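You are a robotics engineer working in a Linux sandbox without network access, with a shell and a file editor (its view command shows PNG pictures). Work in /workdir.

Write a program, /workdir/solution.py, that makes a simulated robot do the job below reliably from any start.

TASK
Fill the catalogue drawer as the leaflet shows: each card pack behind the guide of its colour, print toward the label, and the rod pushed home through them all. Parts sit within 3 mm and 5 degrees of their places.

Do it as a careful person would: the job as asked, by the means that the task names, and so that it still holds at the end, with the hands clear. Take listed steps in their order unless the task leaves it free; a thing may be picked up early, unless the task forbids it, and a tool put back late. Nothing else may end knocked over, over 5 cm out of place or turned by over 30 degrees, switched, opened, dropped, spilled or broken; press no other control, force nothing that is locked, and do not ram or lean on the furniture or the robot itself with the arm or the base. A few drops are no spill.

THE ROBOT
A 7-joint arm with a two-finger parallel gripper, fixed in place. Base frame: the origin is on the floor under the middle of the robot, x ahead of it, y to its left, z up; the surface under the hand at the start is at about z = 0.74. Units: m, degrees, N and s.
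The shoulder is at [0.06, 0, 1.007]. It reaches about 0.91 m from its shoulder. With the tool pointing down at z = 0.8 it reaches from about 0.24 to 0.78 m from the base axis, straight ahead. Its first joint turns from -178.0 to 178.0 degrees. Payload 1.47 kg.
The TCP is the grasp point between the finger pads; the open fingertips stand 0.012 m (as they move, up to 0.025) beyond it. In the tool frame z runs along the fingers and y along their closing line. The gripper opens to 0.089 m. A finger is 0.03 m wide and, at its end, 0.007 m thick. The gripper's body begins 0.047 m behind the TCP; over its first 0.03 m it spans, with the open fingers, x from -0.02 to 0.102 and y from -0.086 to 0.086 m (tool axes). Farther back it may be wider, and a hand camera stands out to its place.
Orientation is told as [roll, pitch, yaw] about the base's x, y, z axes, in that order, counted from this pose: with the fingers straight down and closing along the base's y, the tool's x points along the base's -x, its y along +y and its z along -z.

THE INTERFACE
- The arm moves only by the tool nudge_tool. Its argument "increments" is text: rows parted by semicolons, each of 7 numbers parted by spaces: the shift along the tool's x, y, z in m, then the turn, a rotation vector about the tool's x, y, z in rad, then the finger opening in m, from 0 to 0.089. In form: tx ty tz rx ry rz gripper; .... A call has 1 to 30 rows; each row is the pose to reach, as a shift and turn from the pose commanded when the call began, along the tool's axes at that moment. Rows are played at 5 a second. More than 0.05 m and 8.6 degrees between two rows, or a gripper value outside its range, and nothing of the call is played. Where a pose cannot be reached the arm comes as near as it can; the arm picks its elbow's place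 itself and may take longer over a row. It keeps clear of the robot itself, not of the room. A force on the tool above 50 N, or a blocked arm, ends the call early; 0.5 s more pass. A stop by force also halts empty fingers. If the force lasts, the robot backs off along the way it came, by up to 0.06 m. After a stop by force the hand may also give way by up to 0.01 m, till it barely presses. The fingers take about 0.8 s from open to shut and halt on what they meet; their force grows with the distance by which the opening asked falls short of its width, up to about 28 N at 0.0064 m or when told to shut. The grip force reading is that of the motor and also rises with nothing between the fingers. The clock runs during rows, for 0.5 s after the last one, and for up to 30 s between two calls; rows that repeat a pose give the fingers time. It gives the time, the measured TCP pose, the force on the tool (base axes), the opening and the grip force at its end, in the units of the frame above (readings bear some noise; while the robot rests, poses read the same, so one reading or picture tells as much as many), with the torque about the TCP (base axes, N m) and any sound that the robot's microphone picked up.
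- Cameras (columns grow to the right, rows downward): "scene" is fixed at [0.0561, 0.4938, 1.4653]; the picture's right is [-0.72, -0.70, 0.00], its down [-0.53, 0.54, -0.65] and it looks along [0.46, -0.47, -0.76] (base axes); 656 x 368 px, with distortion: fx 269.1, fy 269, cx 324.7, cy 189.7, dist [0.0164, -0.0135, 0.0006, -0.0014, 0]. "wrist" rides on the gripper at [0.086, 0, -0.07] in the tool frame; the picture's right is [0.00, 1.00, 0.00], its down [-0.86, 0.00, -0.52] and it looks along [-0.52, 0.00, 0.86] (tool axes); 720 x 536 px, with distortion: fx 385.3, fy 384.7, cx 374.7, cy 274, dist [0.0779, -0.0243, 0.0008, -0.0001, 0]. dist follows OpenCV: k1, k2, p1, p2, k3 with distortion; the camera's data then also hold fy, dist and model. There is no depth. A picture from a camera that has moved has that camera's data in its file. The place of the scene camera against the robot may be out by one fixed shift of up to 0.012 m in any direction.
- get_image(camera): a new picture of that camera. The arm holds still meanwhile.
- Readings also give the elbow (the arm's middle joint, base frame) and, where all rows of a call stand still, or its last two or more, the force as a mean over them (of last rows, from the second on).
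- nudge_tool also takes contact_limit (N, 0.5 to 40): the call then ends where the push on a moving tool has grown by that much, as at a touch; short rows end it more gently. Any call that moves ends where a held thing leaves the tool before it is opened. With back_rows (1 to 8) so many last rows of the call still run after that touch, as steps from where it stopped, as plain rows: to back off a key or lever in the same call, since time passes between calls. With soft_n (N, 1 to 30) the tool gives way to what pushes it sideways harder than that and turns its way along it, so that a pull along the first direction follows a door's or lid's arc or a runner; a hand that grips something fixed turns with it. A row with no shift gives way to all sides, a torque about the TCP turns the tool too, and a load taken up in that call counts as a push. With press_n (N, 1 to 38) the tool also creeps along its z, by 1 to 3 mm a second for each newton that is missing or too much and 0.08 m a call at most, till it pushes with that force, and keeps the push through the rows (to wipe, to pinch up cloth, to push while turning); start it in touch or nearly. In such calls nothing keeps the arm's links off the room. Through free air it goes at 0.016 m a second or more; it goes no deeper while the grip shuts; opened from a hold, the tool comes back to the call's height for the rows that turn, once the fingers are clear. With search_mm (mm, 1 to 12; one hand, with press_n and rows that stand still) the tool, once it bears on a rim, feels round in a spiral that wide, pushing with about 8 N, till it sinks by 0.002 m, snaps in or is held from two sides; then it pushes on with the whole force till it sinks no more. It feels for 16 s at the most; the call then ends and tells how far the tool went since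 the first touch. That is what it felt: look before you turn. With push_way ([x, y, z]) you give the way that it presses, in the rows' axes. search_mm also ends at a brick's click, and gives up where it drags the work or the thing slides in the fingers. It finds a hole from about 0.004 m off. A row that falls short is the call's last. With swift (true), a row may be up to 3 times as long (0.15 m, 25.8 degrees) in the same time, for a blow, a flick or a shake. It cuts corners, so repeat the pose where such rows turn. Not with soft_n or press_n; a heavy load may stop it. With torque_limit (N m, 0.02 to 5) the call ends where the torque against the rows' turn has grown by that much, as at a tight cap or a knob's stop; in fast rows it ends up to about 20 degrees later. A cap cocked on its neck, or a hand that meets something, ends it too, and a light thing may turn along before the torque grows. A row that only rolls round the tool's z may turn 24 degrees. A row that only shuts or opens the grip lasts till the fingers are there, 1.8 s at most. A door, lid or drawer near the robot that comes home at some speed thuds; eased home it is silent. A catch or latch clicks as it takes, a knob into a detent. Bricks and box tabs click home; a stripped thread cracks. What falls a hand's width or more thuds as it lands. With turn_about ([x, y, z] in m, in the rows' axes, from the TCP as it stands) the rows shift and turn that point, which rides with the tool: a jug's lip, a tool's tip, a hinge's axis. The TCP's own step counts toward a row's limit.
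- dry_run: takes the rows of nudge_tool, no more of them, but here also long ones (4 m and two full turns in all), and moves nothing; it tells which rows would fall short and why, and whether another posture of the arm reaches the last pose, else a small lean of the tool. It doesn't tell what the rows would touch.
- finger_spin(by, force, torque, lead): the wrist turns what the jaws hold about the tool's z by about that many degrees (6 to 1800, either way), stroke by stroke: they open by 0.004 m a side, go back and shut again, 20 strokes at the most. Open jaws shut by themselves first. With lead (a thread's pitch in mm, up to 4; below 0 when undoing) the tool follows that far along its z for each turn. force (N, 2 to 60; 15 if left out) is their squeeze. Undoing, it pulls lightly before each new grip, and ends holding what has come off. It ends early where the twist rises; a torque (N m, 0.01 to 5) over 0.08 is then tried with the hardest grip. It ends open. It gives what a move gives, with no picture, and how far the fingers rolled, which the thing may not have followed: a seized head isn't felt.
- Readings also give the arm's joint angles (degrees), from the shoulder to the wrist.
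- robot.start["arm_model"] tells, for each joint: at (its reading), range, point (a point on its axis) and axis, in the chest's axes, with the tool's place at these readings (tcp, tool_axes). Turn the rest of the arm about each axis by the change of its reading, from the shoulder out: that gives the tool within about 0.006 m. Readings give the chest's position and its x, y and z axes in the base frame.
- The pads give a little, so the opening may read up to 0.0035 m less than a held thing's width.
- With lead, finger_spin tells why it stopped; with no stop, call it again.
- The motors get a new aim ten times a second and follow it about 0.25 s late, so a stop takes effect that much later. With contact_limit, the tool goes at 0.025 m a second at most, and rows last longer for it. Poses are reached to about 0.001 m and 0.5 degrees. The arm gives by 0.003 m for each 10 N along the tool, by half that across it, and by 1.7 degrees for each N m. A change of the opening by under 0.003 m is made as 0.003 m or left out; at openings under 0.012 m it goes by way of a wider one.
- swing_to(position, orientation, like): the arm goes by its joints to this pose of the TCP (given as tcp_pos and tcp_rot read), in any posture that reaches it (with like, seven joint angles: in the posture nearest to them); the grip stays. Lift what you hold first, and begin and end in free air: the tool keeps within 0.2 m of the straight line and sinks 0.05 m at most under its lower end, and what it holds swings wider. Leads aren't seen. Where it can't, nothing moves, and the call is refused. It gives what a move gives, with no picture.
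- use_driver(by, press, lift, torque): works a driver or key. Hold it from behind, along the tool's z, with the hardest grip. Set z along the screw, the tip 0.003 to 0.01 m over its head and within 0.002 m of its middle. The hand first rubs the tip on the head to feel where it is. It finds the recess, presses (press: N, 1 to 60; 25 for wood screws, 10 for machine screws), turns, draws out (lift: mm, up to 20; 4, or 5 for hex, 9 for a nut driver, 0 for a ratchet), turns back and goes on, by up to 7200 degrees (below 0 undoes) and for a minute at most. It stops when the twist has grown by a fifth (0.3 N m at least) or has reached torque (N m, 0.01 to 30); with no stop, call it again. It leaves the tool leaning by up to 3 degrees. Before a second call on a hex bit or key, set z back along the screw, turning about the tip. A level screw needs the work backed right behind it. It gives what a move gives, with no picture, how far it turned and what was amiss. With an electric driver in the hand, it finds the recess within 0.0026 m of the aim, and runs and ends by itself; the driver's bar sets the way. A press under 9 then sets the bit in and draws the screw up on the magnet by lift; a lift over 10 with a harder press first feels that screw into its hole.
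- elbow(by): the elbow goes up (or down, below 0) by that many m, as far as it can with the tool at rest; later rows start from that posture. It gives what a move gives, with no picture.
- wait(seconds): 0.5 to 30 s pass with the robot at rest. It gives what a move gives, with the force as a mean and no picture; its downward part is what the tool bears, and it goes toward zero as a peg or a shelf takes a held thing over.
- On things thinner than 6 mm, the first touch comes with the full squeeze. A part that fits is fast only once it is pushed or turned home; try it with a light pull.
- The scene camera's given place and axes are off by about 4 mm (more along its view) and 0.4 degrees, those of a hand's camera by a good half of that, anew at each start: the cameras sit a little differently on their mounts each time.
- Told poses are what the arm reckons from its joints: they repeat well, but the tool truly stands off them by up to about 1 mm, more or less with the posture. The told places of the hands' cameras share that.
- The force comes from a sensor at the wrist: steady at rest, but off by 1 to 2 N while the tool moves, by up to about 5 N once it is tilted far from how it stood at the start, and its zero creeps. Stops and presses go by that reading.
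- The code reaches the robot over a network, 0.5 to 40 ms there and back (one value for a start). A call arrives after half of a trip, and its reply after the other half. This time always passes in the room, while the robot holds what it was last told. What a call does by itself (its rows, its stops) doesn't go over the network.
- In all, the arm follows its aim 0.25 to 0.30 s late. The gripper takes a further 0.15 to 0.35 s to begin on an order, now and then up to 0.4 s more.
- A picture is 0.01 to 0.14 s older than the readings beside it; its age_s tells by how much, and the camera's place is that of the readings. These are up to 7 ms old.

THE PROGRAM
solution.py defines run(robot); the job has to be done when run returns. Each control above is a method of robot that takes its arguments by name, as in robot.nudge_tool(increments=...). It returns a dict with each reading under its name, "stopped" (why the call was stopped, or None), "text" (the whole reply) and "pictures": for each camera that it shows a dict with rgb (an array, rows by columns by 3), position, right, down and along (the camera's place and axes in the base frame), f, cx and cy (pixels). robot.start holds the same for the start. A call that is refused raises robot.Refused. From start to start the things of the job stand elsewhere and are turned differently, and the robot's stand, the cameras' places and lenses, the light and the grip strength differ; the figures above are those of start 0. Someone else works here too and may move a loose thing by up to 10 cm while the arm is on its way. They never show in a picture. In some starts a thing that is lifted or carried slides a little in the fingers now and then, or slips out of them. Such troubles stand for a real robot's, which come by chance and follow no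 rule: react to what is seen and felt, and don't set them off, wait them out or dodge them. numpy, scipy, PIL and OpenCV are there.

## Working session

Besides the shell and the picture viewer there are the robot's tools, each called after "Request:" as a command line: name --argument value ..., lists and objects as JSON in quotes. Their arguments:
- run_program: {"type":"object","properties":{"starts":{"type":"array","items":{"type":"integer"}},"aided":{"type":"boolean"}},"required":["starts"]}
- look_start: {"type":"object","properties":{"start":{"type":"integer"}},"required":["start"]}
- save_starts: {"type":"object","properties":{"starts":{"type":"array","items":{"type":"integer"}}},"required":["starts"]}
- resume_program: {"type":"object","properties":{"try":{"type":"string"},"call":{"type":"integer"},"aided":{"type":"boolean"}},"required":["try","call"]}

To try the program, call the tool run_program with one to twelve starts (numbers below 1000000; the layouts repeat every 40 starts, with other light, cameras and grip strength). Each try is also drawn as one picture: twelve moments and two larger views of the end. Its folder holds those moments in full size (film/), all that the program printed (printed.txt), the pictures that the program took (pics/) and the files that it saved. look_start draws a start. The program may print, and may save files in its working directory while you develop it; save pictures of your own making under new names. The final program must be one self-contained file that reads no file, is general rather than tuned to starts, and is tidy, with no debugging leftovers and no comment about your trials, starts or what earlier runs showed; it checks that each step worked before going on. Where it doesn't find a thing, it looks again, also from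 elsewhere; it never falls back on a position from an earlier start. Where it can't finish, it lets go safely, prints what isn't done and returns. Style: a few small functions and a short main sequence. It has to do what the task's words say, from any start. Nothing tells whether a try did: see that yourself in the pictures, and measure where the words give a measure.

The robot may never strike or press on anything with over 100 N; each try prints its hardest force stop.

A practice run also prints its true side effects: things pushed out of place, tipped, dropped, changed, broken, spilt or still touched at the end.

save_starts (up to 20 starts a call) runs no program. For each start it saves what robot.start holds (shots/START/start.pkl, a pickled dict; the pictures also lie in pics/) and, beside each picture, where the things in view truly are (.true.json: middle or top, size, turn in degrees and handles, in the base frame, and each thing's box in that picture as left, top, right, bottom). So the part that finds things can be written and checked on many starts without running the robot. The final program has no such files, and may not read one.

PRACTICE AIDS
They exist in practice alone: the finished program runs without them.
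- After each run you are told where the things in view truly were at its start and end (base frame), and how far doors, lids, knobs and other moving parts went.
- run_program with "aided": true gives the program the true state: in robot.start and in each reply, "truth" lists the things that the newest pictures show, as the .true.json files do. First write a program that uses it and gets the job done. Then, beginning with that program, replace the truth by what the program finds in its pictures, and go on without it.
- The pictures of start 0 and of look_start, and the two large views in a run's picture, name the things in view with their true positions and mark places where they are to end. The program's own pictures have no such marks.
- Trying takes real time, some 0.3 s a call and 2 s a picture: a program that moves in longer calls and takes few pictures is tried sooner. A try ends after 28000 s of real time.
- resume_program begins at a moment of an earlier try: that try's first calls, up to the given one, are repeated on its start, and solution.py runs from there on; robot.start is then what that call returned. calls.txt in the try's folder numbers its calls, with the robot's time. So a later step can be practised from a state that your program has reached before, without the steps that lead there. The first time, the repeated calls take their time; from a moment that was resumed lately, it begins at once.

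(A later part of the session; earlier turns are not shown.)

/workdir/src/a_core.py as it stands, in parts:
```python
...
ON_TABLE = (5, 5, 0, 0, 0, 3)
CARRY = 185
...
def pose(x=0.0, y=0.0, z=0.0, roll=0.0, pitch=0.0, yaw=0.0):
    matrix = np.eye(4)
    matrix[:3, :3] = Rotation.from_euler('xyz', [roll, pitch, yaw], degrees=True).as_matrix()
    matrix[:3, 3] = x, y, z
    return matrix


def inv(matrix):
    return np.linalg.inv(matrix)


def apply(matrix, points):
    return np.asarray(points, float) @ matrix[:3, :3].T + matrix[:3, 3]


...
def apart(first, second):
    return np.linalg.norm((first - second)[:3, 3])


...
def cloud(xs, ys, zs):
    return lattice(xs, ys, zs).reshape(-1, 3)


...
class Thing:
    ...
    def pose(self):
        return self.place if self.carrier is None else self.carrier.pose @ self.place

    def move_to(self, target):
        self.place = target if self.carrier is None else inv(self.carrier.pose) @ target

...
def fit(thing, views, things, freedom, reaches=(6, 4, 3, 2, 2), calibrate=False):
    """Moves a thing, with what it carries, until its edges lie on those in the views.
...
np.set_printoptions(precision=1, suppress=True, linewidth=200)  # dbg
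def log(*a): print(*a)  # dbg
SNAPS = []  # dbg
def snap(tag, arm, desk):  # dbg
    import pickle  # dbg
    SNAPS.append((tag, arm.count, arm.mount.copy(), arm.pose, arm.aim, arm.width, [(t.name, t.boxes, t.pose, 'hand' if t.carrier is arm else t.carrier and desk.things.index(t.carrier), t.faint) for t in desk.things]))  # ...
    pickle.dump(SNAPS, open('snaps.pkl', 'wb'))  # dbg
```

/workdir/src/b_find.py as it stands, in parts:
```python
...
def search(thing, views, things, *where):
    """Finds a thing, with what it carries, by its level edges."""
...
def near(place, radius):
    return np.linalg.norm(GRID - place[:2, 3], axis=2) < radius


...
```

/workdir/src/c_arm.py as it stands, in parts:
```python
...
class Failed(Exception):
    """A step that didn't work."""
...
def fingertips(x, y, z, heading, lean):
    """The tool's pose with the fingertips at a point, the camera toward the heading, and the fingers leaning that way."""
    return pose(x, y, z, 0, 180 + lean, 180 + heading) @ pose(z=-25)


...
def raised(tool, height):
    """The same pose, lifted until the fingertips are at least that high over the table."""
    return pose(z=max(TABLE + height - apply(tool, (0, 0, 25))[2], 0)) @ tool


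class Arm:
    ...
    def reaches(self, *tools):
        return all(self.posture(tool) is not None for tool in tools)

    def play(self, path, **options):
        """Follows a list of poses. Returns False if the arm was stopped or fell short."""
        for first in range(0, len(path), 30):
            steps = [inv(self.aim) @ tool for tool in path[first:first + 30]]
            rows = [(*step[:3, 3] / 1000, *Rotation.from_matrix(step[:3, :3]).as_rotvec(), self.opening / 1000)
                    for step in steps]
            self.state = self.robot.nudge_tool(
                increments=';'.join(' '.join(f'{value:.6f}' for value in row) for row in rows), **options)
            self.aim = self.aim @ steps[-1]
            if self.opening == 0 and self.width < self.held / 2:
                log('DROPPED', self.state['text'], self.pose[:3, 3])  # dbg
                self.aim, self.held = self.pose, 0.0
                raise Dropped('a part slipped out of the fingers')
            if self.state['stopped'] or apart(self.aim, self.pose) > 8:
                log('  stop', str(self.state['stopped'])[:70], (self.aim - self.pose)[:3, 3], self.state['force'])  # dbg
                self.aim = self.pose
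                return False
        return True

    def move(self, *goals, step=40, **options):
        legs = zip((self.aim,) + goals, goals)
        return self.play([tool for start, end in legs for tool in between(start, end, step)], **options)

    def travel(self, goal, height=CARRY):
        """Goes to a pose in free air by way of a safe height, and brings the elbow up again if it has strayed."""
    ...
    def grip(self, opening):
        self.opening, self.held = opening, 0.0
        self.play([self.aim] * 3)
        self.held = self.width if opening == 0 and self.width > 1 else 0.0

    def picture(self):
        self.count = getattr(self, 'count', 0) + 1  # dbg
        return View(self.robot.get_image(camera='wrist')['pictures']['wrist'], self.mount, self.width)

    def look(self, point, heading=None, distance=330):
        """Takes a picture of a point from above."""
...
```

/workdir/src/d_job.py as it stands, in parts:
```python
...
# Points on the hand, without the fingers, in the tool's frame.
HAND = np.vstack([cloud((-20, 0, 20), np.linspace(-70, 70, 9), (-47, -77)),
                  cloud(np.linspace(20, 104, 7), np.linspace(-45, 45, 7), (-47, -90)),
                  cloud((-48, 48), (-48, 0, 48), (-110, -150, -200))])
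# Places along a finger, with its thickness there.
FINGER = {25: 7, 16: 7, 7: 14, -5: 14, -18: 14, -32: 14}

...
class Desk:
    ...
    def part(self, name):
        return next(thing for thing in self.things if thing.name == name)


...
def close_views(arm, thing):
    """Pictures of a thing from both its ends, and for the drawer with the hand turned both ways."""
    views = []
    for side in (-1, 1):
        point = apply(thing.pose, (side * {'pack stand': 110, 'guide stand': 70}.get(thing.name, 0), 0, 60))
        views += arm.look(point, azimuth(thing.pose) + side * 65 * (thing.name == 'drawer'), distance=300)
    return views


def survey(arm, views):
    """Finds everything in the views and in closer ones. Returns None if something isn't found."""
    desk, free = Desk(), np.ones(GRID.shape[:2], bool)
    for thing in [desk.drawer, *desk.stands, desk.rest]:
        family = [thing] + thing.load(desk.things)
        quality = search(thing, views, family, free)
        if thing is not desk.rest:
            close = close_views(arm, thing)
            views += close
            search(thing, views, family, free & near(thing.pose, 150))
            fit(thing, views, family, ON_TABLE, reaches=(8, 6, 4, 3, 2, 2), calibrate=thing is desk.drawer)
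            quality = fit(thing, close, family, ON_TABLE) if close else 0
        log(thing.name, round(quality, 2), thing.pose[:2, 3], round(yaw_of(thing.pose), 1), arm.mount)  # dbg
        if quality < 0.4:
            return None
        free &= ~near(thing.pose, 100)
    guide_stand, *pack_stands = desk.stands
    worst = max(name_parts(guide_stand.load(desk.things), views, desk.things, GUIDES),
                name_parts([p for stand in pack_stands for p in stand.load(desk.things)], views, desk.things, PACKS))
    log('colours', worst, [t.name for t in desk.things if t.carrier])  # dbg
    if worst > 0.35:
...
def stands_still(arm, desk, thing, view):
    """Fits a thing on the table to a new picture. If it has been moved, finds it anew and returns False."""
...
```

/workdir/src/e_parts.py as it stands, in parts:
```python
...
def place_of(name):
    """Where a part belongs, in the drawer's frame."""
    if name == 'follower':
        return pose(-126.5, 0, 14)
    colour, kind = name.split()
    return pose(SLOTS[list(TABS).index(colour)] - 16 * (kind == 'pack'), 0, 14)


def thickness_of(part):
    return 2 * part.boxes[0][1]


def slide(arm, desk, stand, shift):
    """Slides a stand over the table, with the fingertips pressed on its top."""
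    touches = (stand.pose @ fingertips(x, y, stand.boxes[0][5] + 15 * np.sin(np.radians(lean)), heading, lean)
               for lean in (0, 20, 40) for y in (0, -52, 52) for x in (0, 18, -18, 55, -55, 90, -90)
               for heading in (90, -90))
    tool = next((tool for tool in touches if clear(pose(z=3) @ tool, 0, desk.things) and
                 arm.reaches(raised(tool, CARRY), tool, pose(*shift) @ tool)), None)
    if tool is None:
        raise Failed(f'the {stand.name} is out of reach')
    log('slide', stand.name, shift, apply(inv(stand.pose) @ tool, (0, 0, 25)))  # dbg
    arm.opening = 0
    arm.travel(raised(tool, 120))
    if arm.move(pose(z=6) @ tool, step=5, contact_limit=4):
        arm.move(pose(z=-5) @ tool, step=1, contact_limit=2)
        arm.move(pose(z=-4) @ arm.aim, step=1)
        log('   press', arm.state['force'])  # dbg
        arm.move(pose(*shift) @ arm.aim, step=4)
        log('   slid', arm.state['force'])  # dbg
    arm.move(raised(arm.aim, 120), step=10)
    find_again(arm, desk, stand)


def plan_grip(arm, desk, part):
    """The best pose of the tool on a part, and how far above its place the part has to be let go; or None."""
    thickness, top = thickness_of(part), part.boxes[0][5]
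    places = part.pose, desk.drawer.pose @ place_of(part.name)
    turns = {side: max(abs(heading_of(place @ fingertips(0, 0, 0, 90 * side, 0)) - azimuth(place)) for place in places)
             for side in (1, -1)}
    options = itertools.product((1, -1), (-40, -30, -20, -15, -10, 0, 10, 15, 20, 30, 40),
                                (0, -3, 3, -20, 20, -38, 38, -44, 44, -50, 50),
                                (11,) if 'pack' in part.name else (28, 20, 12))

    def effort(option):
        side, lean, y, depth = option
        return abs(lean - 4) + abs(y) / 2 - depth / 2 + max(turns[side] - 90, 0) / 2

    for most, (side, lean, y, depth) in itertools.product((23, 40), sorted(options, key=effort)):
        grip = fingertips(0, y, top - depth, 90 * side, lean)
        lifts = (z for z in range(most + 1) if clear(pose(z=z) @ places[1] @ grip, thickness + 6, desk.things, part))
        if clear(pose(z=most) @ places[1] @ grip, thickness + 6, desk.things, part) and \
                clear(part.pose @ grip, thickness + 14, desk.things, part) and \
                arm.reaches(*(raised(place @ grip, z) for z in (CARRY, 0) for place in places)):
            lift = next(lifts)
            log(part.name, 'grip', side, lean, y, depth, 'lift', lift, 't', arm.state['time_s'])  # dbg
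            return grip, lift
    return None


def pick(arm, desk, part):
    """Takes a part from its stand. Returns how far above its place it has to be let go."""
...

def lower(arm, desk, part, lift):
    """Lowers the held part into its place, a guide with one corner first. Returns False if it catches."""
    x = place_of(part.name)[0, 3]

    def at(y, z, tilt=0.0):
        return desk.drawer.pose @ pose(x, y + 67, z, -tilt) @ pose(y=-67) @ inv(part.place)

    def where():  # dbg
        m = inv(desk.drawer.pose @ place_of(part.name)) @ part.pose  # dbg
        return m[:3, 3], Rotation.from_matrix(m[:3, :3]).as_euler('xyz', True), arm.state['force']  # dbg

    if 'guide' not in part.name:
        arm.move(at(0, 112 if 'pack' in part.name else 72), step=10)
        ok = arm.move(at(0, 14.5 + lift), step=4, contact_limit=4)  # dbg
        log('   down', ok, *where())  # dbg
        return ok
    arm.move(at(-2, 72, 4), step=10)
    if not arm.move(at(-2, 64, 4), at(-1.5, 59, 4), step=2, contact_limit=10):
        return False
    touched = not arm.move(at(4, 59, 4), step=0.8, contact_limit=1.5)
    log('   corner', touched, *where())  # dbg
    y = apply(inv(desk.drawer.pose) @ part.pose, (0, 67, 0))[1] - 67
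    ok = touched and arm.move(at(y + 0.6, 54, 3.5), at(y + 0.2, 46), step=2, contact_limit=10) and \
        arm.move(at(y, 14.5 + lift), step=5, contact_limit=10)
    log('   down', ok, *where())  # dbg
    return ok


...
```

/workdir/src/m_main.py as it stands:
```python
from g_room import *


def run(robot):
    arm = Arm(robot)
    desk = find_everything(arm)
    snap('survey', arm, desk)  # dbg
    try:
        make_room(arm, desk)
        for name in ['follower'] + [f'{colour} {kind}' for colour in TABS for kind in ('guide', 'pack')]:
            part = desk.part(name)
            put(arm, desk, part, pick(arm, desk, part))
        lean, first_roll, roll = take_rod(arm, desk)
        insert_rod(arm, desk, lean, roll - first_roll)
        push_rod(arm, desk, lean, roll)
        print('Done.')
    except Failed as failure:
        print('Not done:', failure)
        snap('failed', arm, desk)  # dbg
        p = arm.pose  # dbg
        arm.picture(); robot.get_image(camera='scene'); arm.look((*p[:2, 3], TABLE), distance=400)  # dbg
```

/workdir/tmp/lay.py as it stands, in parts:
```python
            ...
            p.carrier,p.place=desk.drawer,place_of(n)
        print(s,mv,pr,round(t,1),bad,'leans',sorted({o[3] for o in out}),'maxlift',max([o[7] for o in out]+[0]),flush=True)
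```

View /workdir/tmp/a.png

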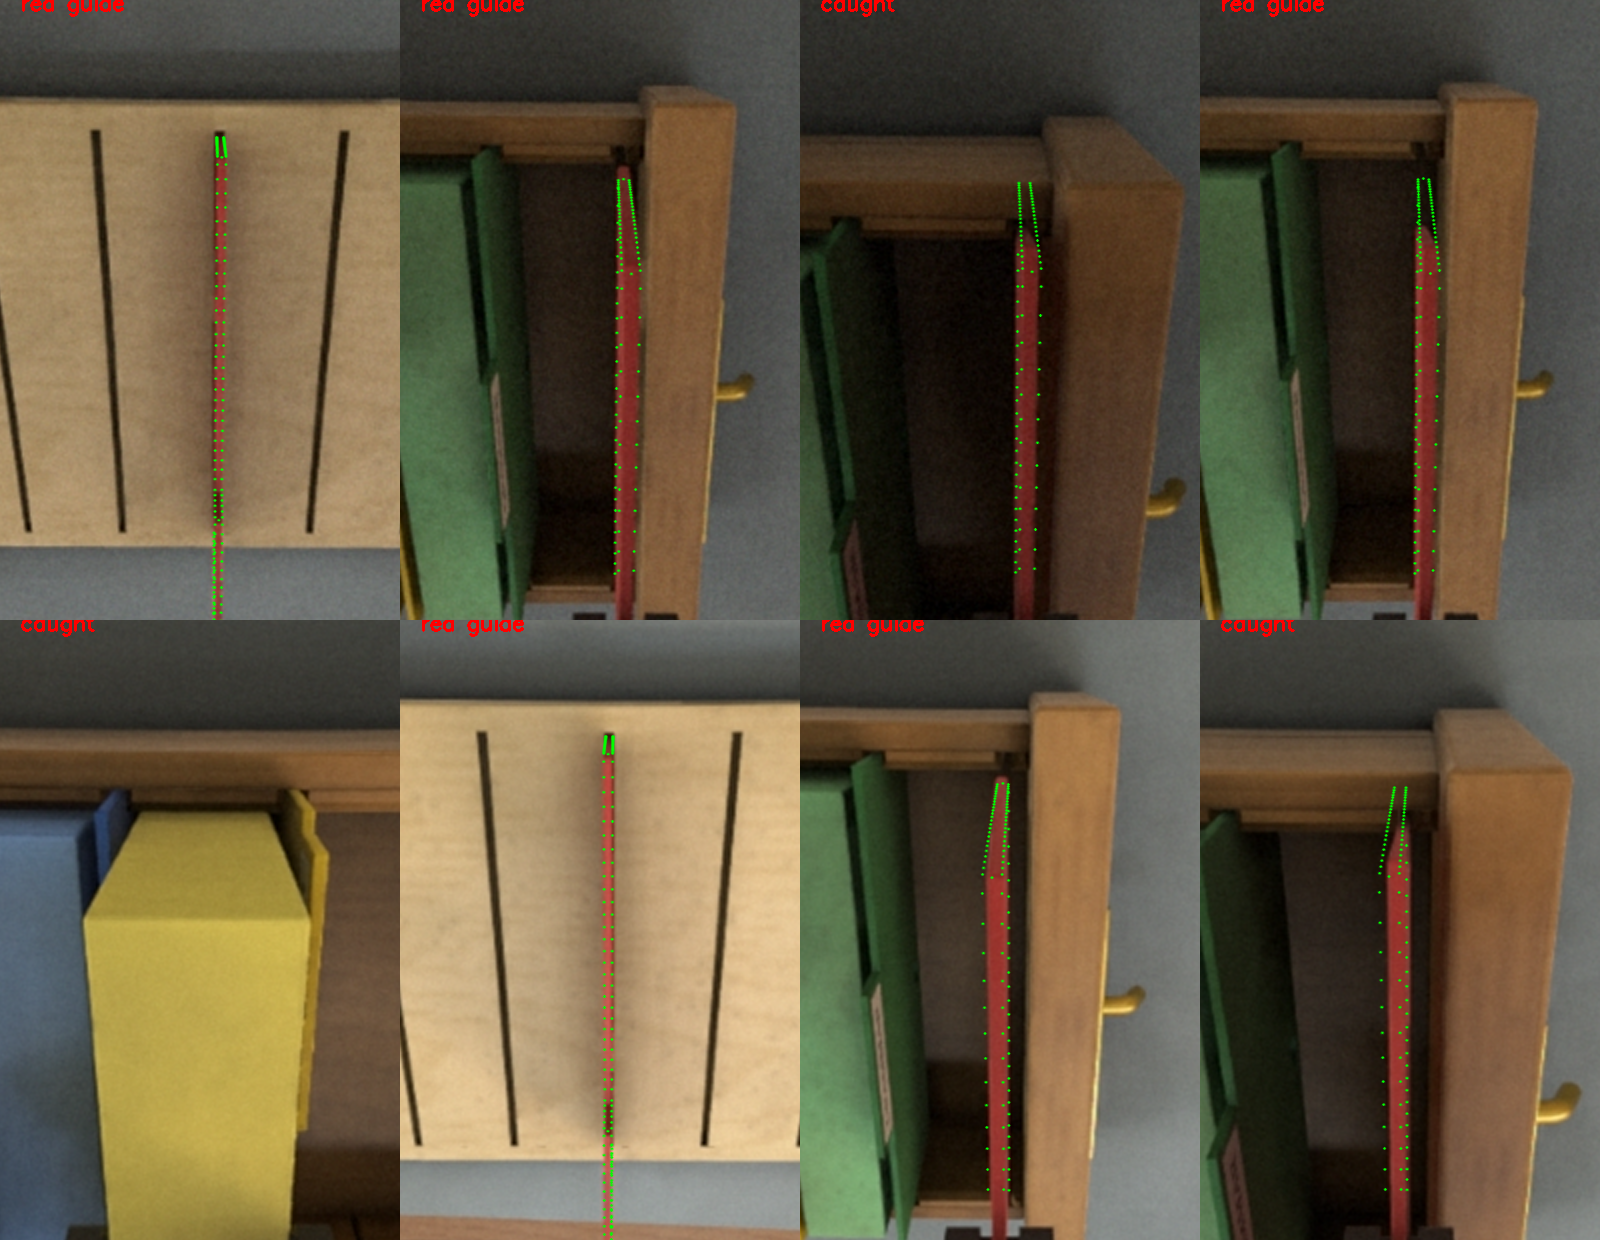

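```bash
cd /workdir; grep -B6 -A6 "down False" runs/017_start78/printed.txt | head -14; head -12 runs/017_start69/printed.txt | cut -c1-60; cd src; python - <<'EOF'
s=open('a_core.py').read()
s=s.replace("def log(*a): print(*a)  # dbg","LOG = []  # dbg\ndef log(*a): print(*a, file=open('log.txt', 'a' if LOG else 'w')); LOG.append(0)  # dbg")
open('a_core.py','w').write(s)

s=open('d_job.py').read()
s=s.replace("cloud((-20, 0, 20), np.linspace(-70, 70, 9), (-47, -77))","cloud((-20, -7, 7, 20), np.linspace(-70, 70, 15), (-47, -77))")
s=s.replace("cloud(np.linspace(20, 104, 7), np.linspace(-45, 45, 7), (-47, -90))","cloud(np.linspace(20, 104, 7), np.linspace(-45, 45, 10), (-47, -90))")
s=s.replace("FINGER = {25: 7, 16: 7, 7: 14, -5: 14, -18: 14, -32: 14}","FINGER = {25: 7, 16: 7, 7: 14, -5: 14, -18: 14, -28: 17.5, -37: 24.5}")
s=s.replace('''        quality = search(thing, views, family, free)
        if thing is not desk.rest:
            close = close_views(arm, thing)
            views += close
            search(thing, views, family, free & near(thing.pose, 150))
            fit(thing, views, family, ON_TABLE, reaches=(8, 6, 4, 3, 2, 2), calibrate=thing is desk.drawer)
            quality = fit(thing, close, family, ON_TABLE) if close else 0
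''','''        search(thing, views, family, free & near(desk.drawer.pose, 450) if thing is desk.rest else free)
        close = close_views(arm, thing)
        views += close
        search(thing, views, family, free & near(thing.pose, 150 if thing is not desk.rest else 300))
        fit(thing, views, family, ON_TABLE, reaches=(8, 6, 4, 3, 2, 2), calibrate=thing is desk.drawer)
        quality = fit(thing, close, family, ON_TABLE) if close else 0
''')
s=s.replace('''    views = []
    for side in (-1, 1):
        point = apply(thing.pose, (side * {''','''    if thing.name == 'rod rest':
        return arm.look(apply(thing.pose, (-120, 0, 30)))
    views = []
    for side in (-1, 1):
        point = apply(thing.pose, (side * {''')
open('d_job.py','w').write(s)

s=open('e_parts.py').read()
s=s.replace("for lean in (0, 20, 40) for y in (0, -52, 52)","for lean in (0, 30, 45) for y in (0, -54, 54)")
s=s.replace('''                                (0, -3, 3, -20, 20, -38, 38, -44, 44, -50, 50),
                                (11,) if 'pack' in part.name else (28, 20, 12))''','''                                (0, -3, 3, -20, 20, -38, 38, -44, 44, -50, 50))
    depth = 11 if 'pack' in part.name else 28''')
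s=s.replace("side, lean, y, depth = option","side, lean, y = option").replace(" - depth / 2 + max"," + max").replace("for most, (side, lean, y, depth) in","for most, (side, lean, y) in")
a=s.index('def lower(')
s=s[:a]+'''def hold_at(desk, part, x=0.0, y=0.0, z=0.0, tilt=0.0):
    """The tool's pose with the held part off its place, its foot at height z and tilted about its leading corner."""
    half, x = part.boxes[0][3], place_of(part.name)[0, 3] + x
    return desk.drawer.pose @ pose(x, y + half, z, -tilt) @ pose(y=-half) @ inv(part.place)


def offset(desk, part):
    """Where a part is, from its place."""
    return inv(desk.drawer.pose @ place_of(part.name)) @ part.pose


def square_up(arm, desk, part):
    """Presses the foot of the held part on the drawer's front, so that it is level and its height is known."""
    x = 117 - place_of(part.name)[0, 3]
    arm.travel(hold_at(desk, part, x, z=115))
    if not arm.move(hold_at(desk, part, x, z=80), step=1.5, contact_limit=10):
        log('   squared', offset(desk, part)[:3, 3] - (x, 0, 80), arm.state['force'])  # dbg
        part.move_to(desk.drawer.pose @ pose(117, offset(desk, part)[1, 3], 94))
    arm.move(hold_at(desk, part, x, z=120), step=10)


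def see_hold(desk, part, view):
    """Fits a held pack to a picture, in case it has slid in the fingers."""
    held, fits = part.place, []
    for y in (0, -6, 6, -12, 12):
        part.place = held @ pose(y=y)
        fits.append((fit(part, [view], desk.things, (1, 4, 2, 2, 0.5, 0.5), reaches=(12, 8, 4, 3)), part.place))
        if fits[-1][0] > 0.85:
            break
    quality, place = max(fits, key=lambda result: result[0])
    d = inv(held) @ place  # dbg
    log('   hand', len(fits), round(quality, 2), d[:3, 3], Rotation.from_matrix(d[:3, :3]).as_euler('xyz', True))  # dbg
    part.place = place if quality > 0.75 else held


def feel_hold(arm, desk, part):
    """Finds how far the held part has slid along its length, by touching the drawer's side with its corner."""
    x = -12 if 'guide' in part.name else 8
    arm.move(hold_at(desk, part, x, -18, 80, 8), step=12)
    if arm.move(hold_at(desk, part, x, -18, 55, 8), step=3, contact_limit=3) and \\
            not arm.move(hold_at(desk, part, x, 12, 55, 8), step=0.8, contact_limit=1.5):
        corner = apply(offset(desk, part), (0, part.boxes[0][3], 0))[1]
        log('   felt', round(63.5 - corner, 1), arm.state['force'])  # dbg
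        part.place = part.place @ pose(y=63.3 - corner)
    arm.move(hold_at(desk, part, x, -10, 80, 8), step=8)


def lower(arm, desk, part, lift, aside):
    """Lowers the held part into its place, a guide with one corner first. Returns False if it catches."""
    def at(*where):
        return hold_at(desk, part, *where)

    def where():  # dbg
        m = offset(desk, part)  # dbg
        return m[:3, 3], Rotation.from_matrix(m[:3, :3]).as_euler('xyz', True), arm.state['force']  # dbg

    bottom = 14.5 + lift
    if 'guide' in part.name:
        arm.move(at(aside, -2.3, 73, 5), step=10)
        if not arm.move(at(aside, -2.3, 63, 5), at(0, -2, 58, 5), step=2, contact_limit=5) or \\
                arm.move(at(0, 4, 58, 5), step=0.8, contact_limit=1.5):
            log('   corner FAILED', *where())  # dbg
            return False
        log('   corner', *where())  # dbg
        y = apply(offset(desk, part), (0, 67, 0))[1] - 67
        if arm.move(at(0, y + 1, 55, 4), at(0, y + 0.6, 49), step=2, contact_limit=8):
            arm.move(at(0, y + 0.3, bottom), step=5, contact_limit=8)
    elif 'pack' in part.name:
        arm.move(at(aside, 0, 112), step=10)
        arm.move(at(aside, 0, 60), at(0, 0, bottom), step=4, contact_limit=5)
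    else:
        arm.move(at(2, 0, 74), step=10)
        arm.move(at(2, 0, 45), at(0, 0, bottom), step=4, contact_limit=6)
    log('   down', *where())  # dbg
    return offset(desk, part)[2, 3] < max(lift + 3, 25)


def put(arm, desk, part, lift):
    place, misses = place_of(part.name), 0
    for _ in range(7):
        arm.travel(raised(hold_at(desk, part), CARRY))
        view = arm.picture()
        snap(part.name, arm, desk)  # dbg
        if not stands_still(arm, desk, desk.drawer, view):
            continue
        if 'pack' in part.name:
            see_hold(desk, part, view)
        elif misses:
            feel_hold(arm, desk, part)
        if lower(arm, desk, part, lift, (0, 0, 0.8, -0.8)[misses % 4]):
            arm.grip(thickness_of(part) + 6)
            part.carrier, part.place = desk.drawer, place
            arm.move(raised(arm.aim, 125), step=15)
            return
        misses += 1
        log('CAUGHT', part.name)  # dbg
        arm.picture()  # dbg
        snap('caught', arm, desk)  # dbg
        arm.move(pose(z=35) @ arm.aim, step=8)
        square_up(arm, desk, part)
    raise Failed(f'the {part.name} does not go in')


def is_seated(arm, desk, part):
    """Looks at a part from the front, where its height shows."""
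    place = place_of(part.name)
    arm.opening = 89.0
    arm.travel(pose(*45 * desk.drawer.pose[:3, 0]) @ raised(arm.aim, CARRY))
    view = arm.picture()
    stands_still(arm, desk, desk.drawer, view)
    part.place = place
    quality = fit(part, [view], desk.things, (3, 2, 3, 1, 1, 1))
    snap(part.name, arm, desk)  # dbg
    d = inv(place) @ part.place  # dbg
    log('   placed', round(quality, 2), d[:3, 3], Rotation.from_matrix(d[:3, :3]).as_euler('xyz', True))  # dbg
    seated = quality > 0.5 and apart(place, part.place) < 2.8
    part.place = place
    return seated


def press_down(arm, desk, part):
    """Presses on a part near both its ends with the shut fingers. Tells whether it is at its full depth then."""
    gaps = []
    for y in (-45, 45, -45):
        top = max(box[5] for box in part.boxes if box[2] < y < box[3])
        tools = [part.pose @ fingertips(0, y, top + 15 * np.sin(np.radians(lean)), heading, lean)
                 for lean in (0, 15, 30) for heading in (90, -90)]
        tool = next((tool for tool in tools if arm.reaches(tool, raised(tool, 150))), None)
        if tool is None:
            return False
        arm.opening = 0
        arm.travel(raised(tool, 150), 150)
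        arm.move(pose(z=-3) @ tool, step=3, contact_limit=6)
        gaps.append((arm.pose - tool)[2, 3])
    log('PRESSED', part.name, np.round(gaps, 1))  # dbg
    arm.move(raised(arm.aim, 150), step=15)
    return np.abs(gaps[1:]).max() < 2.5


def fill_in(arm, desk, part):
    """Takes a part from its stand and puts it into the drawer."""
    stand, slot = part.carrier, part.place
    for _ in range(4):
        try:
            put(arm, desk, part, pick(arm, desk, part))
        except Dropped:
            snap('dropped', arm, desk)  # dbg
            arm.picture(); arm.robot.get_image(camera='scene')  # dbg
            arm.grip(thickness_of(part) + 14)
            part.carrier, part.place = stand, slot
            continue
        if is_seated(arm, desk, part) or press_down(arm, desk, part):
            return
        break
    raise Failed(f'the {part.name} is not in its place')
'''
open('e_parts.py','w').write(s)
s=open('m_main.py').read()
s=s.replace('''            part = desk.part(name)
            put(arm, desk, part, pick(arm, desk, part))
''','''            fill_in(arm, desk, desk.part(name))
''')
open('m_main.py','w').write(s)
s=open('c_arm.py').read()
s=s.replace("log('DROPPED', self.state['text'], self.pose[:3, 3])","log('DROPPED', self.state['stopped'], self.pose[:3, 3], self.state['time_s'], self.state['text'].splitlines()[-2][:80])")
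open('c_arm.py','w').write(s)
s=open('../tmp/lay.py').read()
s=s.replace("max([o[7] for o in out]+[0])","max([o[7] for o in out if 'pack' in o[0]]+[0])")
open('../tmp/lay.py','w').write(s)
EOF
python build.py; cd ..; (python tmp/lay.py 2 7 10 11 15 > tmp/l1.txt 2>&1 & python tmp/lay.py 18 33 37 38 39 > tmp/l2.txt 2>&1; wait); cat tmp/l1.txt tmp/l2.txt | sed 's/leans //; s/maxlift//'
```

```text
   pack stand 0.81 [-0.1  0.2] 0.0
   part 0.91
   gripped 23.9 27.3 [-0.5, -0.4, -0.1]
   drawer 0.82 [0.1 0. ] 0.0
   hand 0.89 [ 0.3  0.1 -0.1] [ 0.1 -0.2 -0. ] 23.9
  stop stopped in row 15: the force on the tool changed by as much as was ask [ -0.6  -0.5 -35.3] [-0.9, -0.4, -1.9]
   down False [-0.6  0.9 48.8] [ 0.2  0.1 -0.1] [-0.9, -0.4, -1.9]
   drawer 0.82 [-0.3 -0. ] -0.0
   hand 0.93 [0.2 0.2 0.2] [ 0.1 -0.1 -0.1] 23.9
   down True [-0.2 -0.3 13.6] [ 0.1  0.  -0. ] [-0.9, -0.5, -1.8]
   drawer 0.83 [ 0.2 -0. ] 0.0
   placed 0.95 [-0.  -0.1  0.1] [0.1 0.1 0.3]
green guide grip 1 0 0 28 lift 0 t 385.7
--
drawer 0.34 [484.   -0.4] 90.8 [-0.1 -0.8  1.4  0.1  0.   0.
drawer 0.82 [479.9  -0.3] 91.4 [ 1.7 -4.3 -2.  -0.1 -0.3 -0.
guide stand 0.76 [ 465.6 -341.9] 88.5 [ 1.7 -4.3 -2.  -0.1 -
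pack stand 0.81 [561.4 309. ] 78.6 [ 1.7 -4.3 -2.  -0.1 -0.3
pack stand 0.95 [348.  337.6] 90.8 [ 1.7 -4.3 -2.  -0.1 -0.3
rod rest 0.15 [920.  156.7] -89.9 [ 1.7 -4.3 -2.  -0.1 -0.3 
drawer 0.78 [479.9  -0.5] 91.5 [ 1.7 -5.  -2.  -0.2 -0.2 -0.
guide stand 0.75 [ 465.4 -342.2] 88.6 [ 1.7 -5.  -2.  -0.2 -
pack stand 0.94 [348.3 337.1] 90.9 [ 1.7 -5.  -2.  -0.2 -0.2
pack stand 0.86 [561.4 308.6] 78.6 [ 1.7 -5.  -2.  -0.2 -0.2
rod rest 0.66 [ 340.5 -131.9] -84.4 [ 1.7 -5.  -2.  -0.2 -0.
colours 0.28518584550607373 ['rod', 'green guide', 'purple g
1130 lines
2 ((0, -10, -18, 0), True) (0, 0, 0) 0.4 [] [0, 10, 15, 20]  37
7 ((0, 0, 14, 0), True) (0, 0, 15) 0.2 [] [0, 10, 20]  29
10 None (0, 0, 0) 0.0 [] [0, 10, 15, 20]  22
11 ((0, 0, 12, 0), True) (0, 0, 30) 0.2 ['purple guide', 'green guide'] [0, 10, 20, 30]  18
15 ((0, 0, 24, 0), True) (0, 0, 0) 0.4 [] [0, 15, 30]  24
18 ((-10, 0, -26, 0), True) (20, 15, -15) 0.9 ['green guide'] [-15, -10, 0, 10]  21
33 None (0, 0, 15) 0.1 [] [0, 10, 20]  23
37 None (0, 0, 15) 0.1 [] [0, 10, 20]  23
38 None (0, 0, 15) 0.1 [] [0, 10, 15, 20]  37
39 ((0, -10, -26, 0), True) (0, 0, 0) 0.7 [] [0, 10]  21
```

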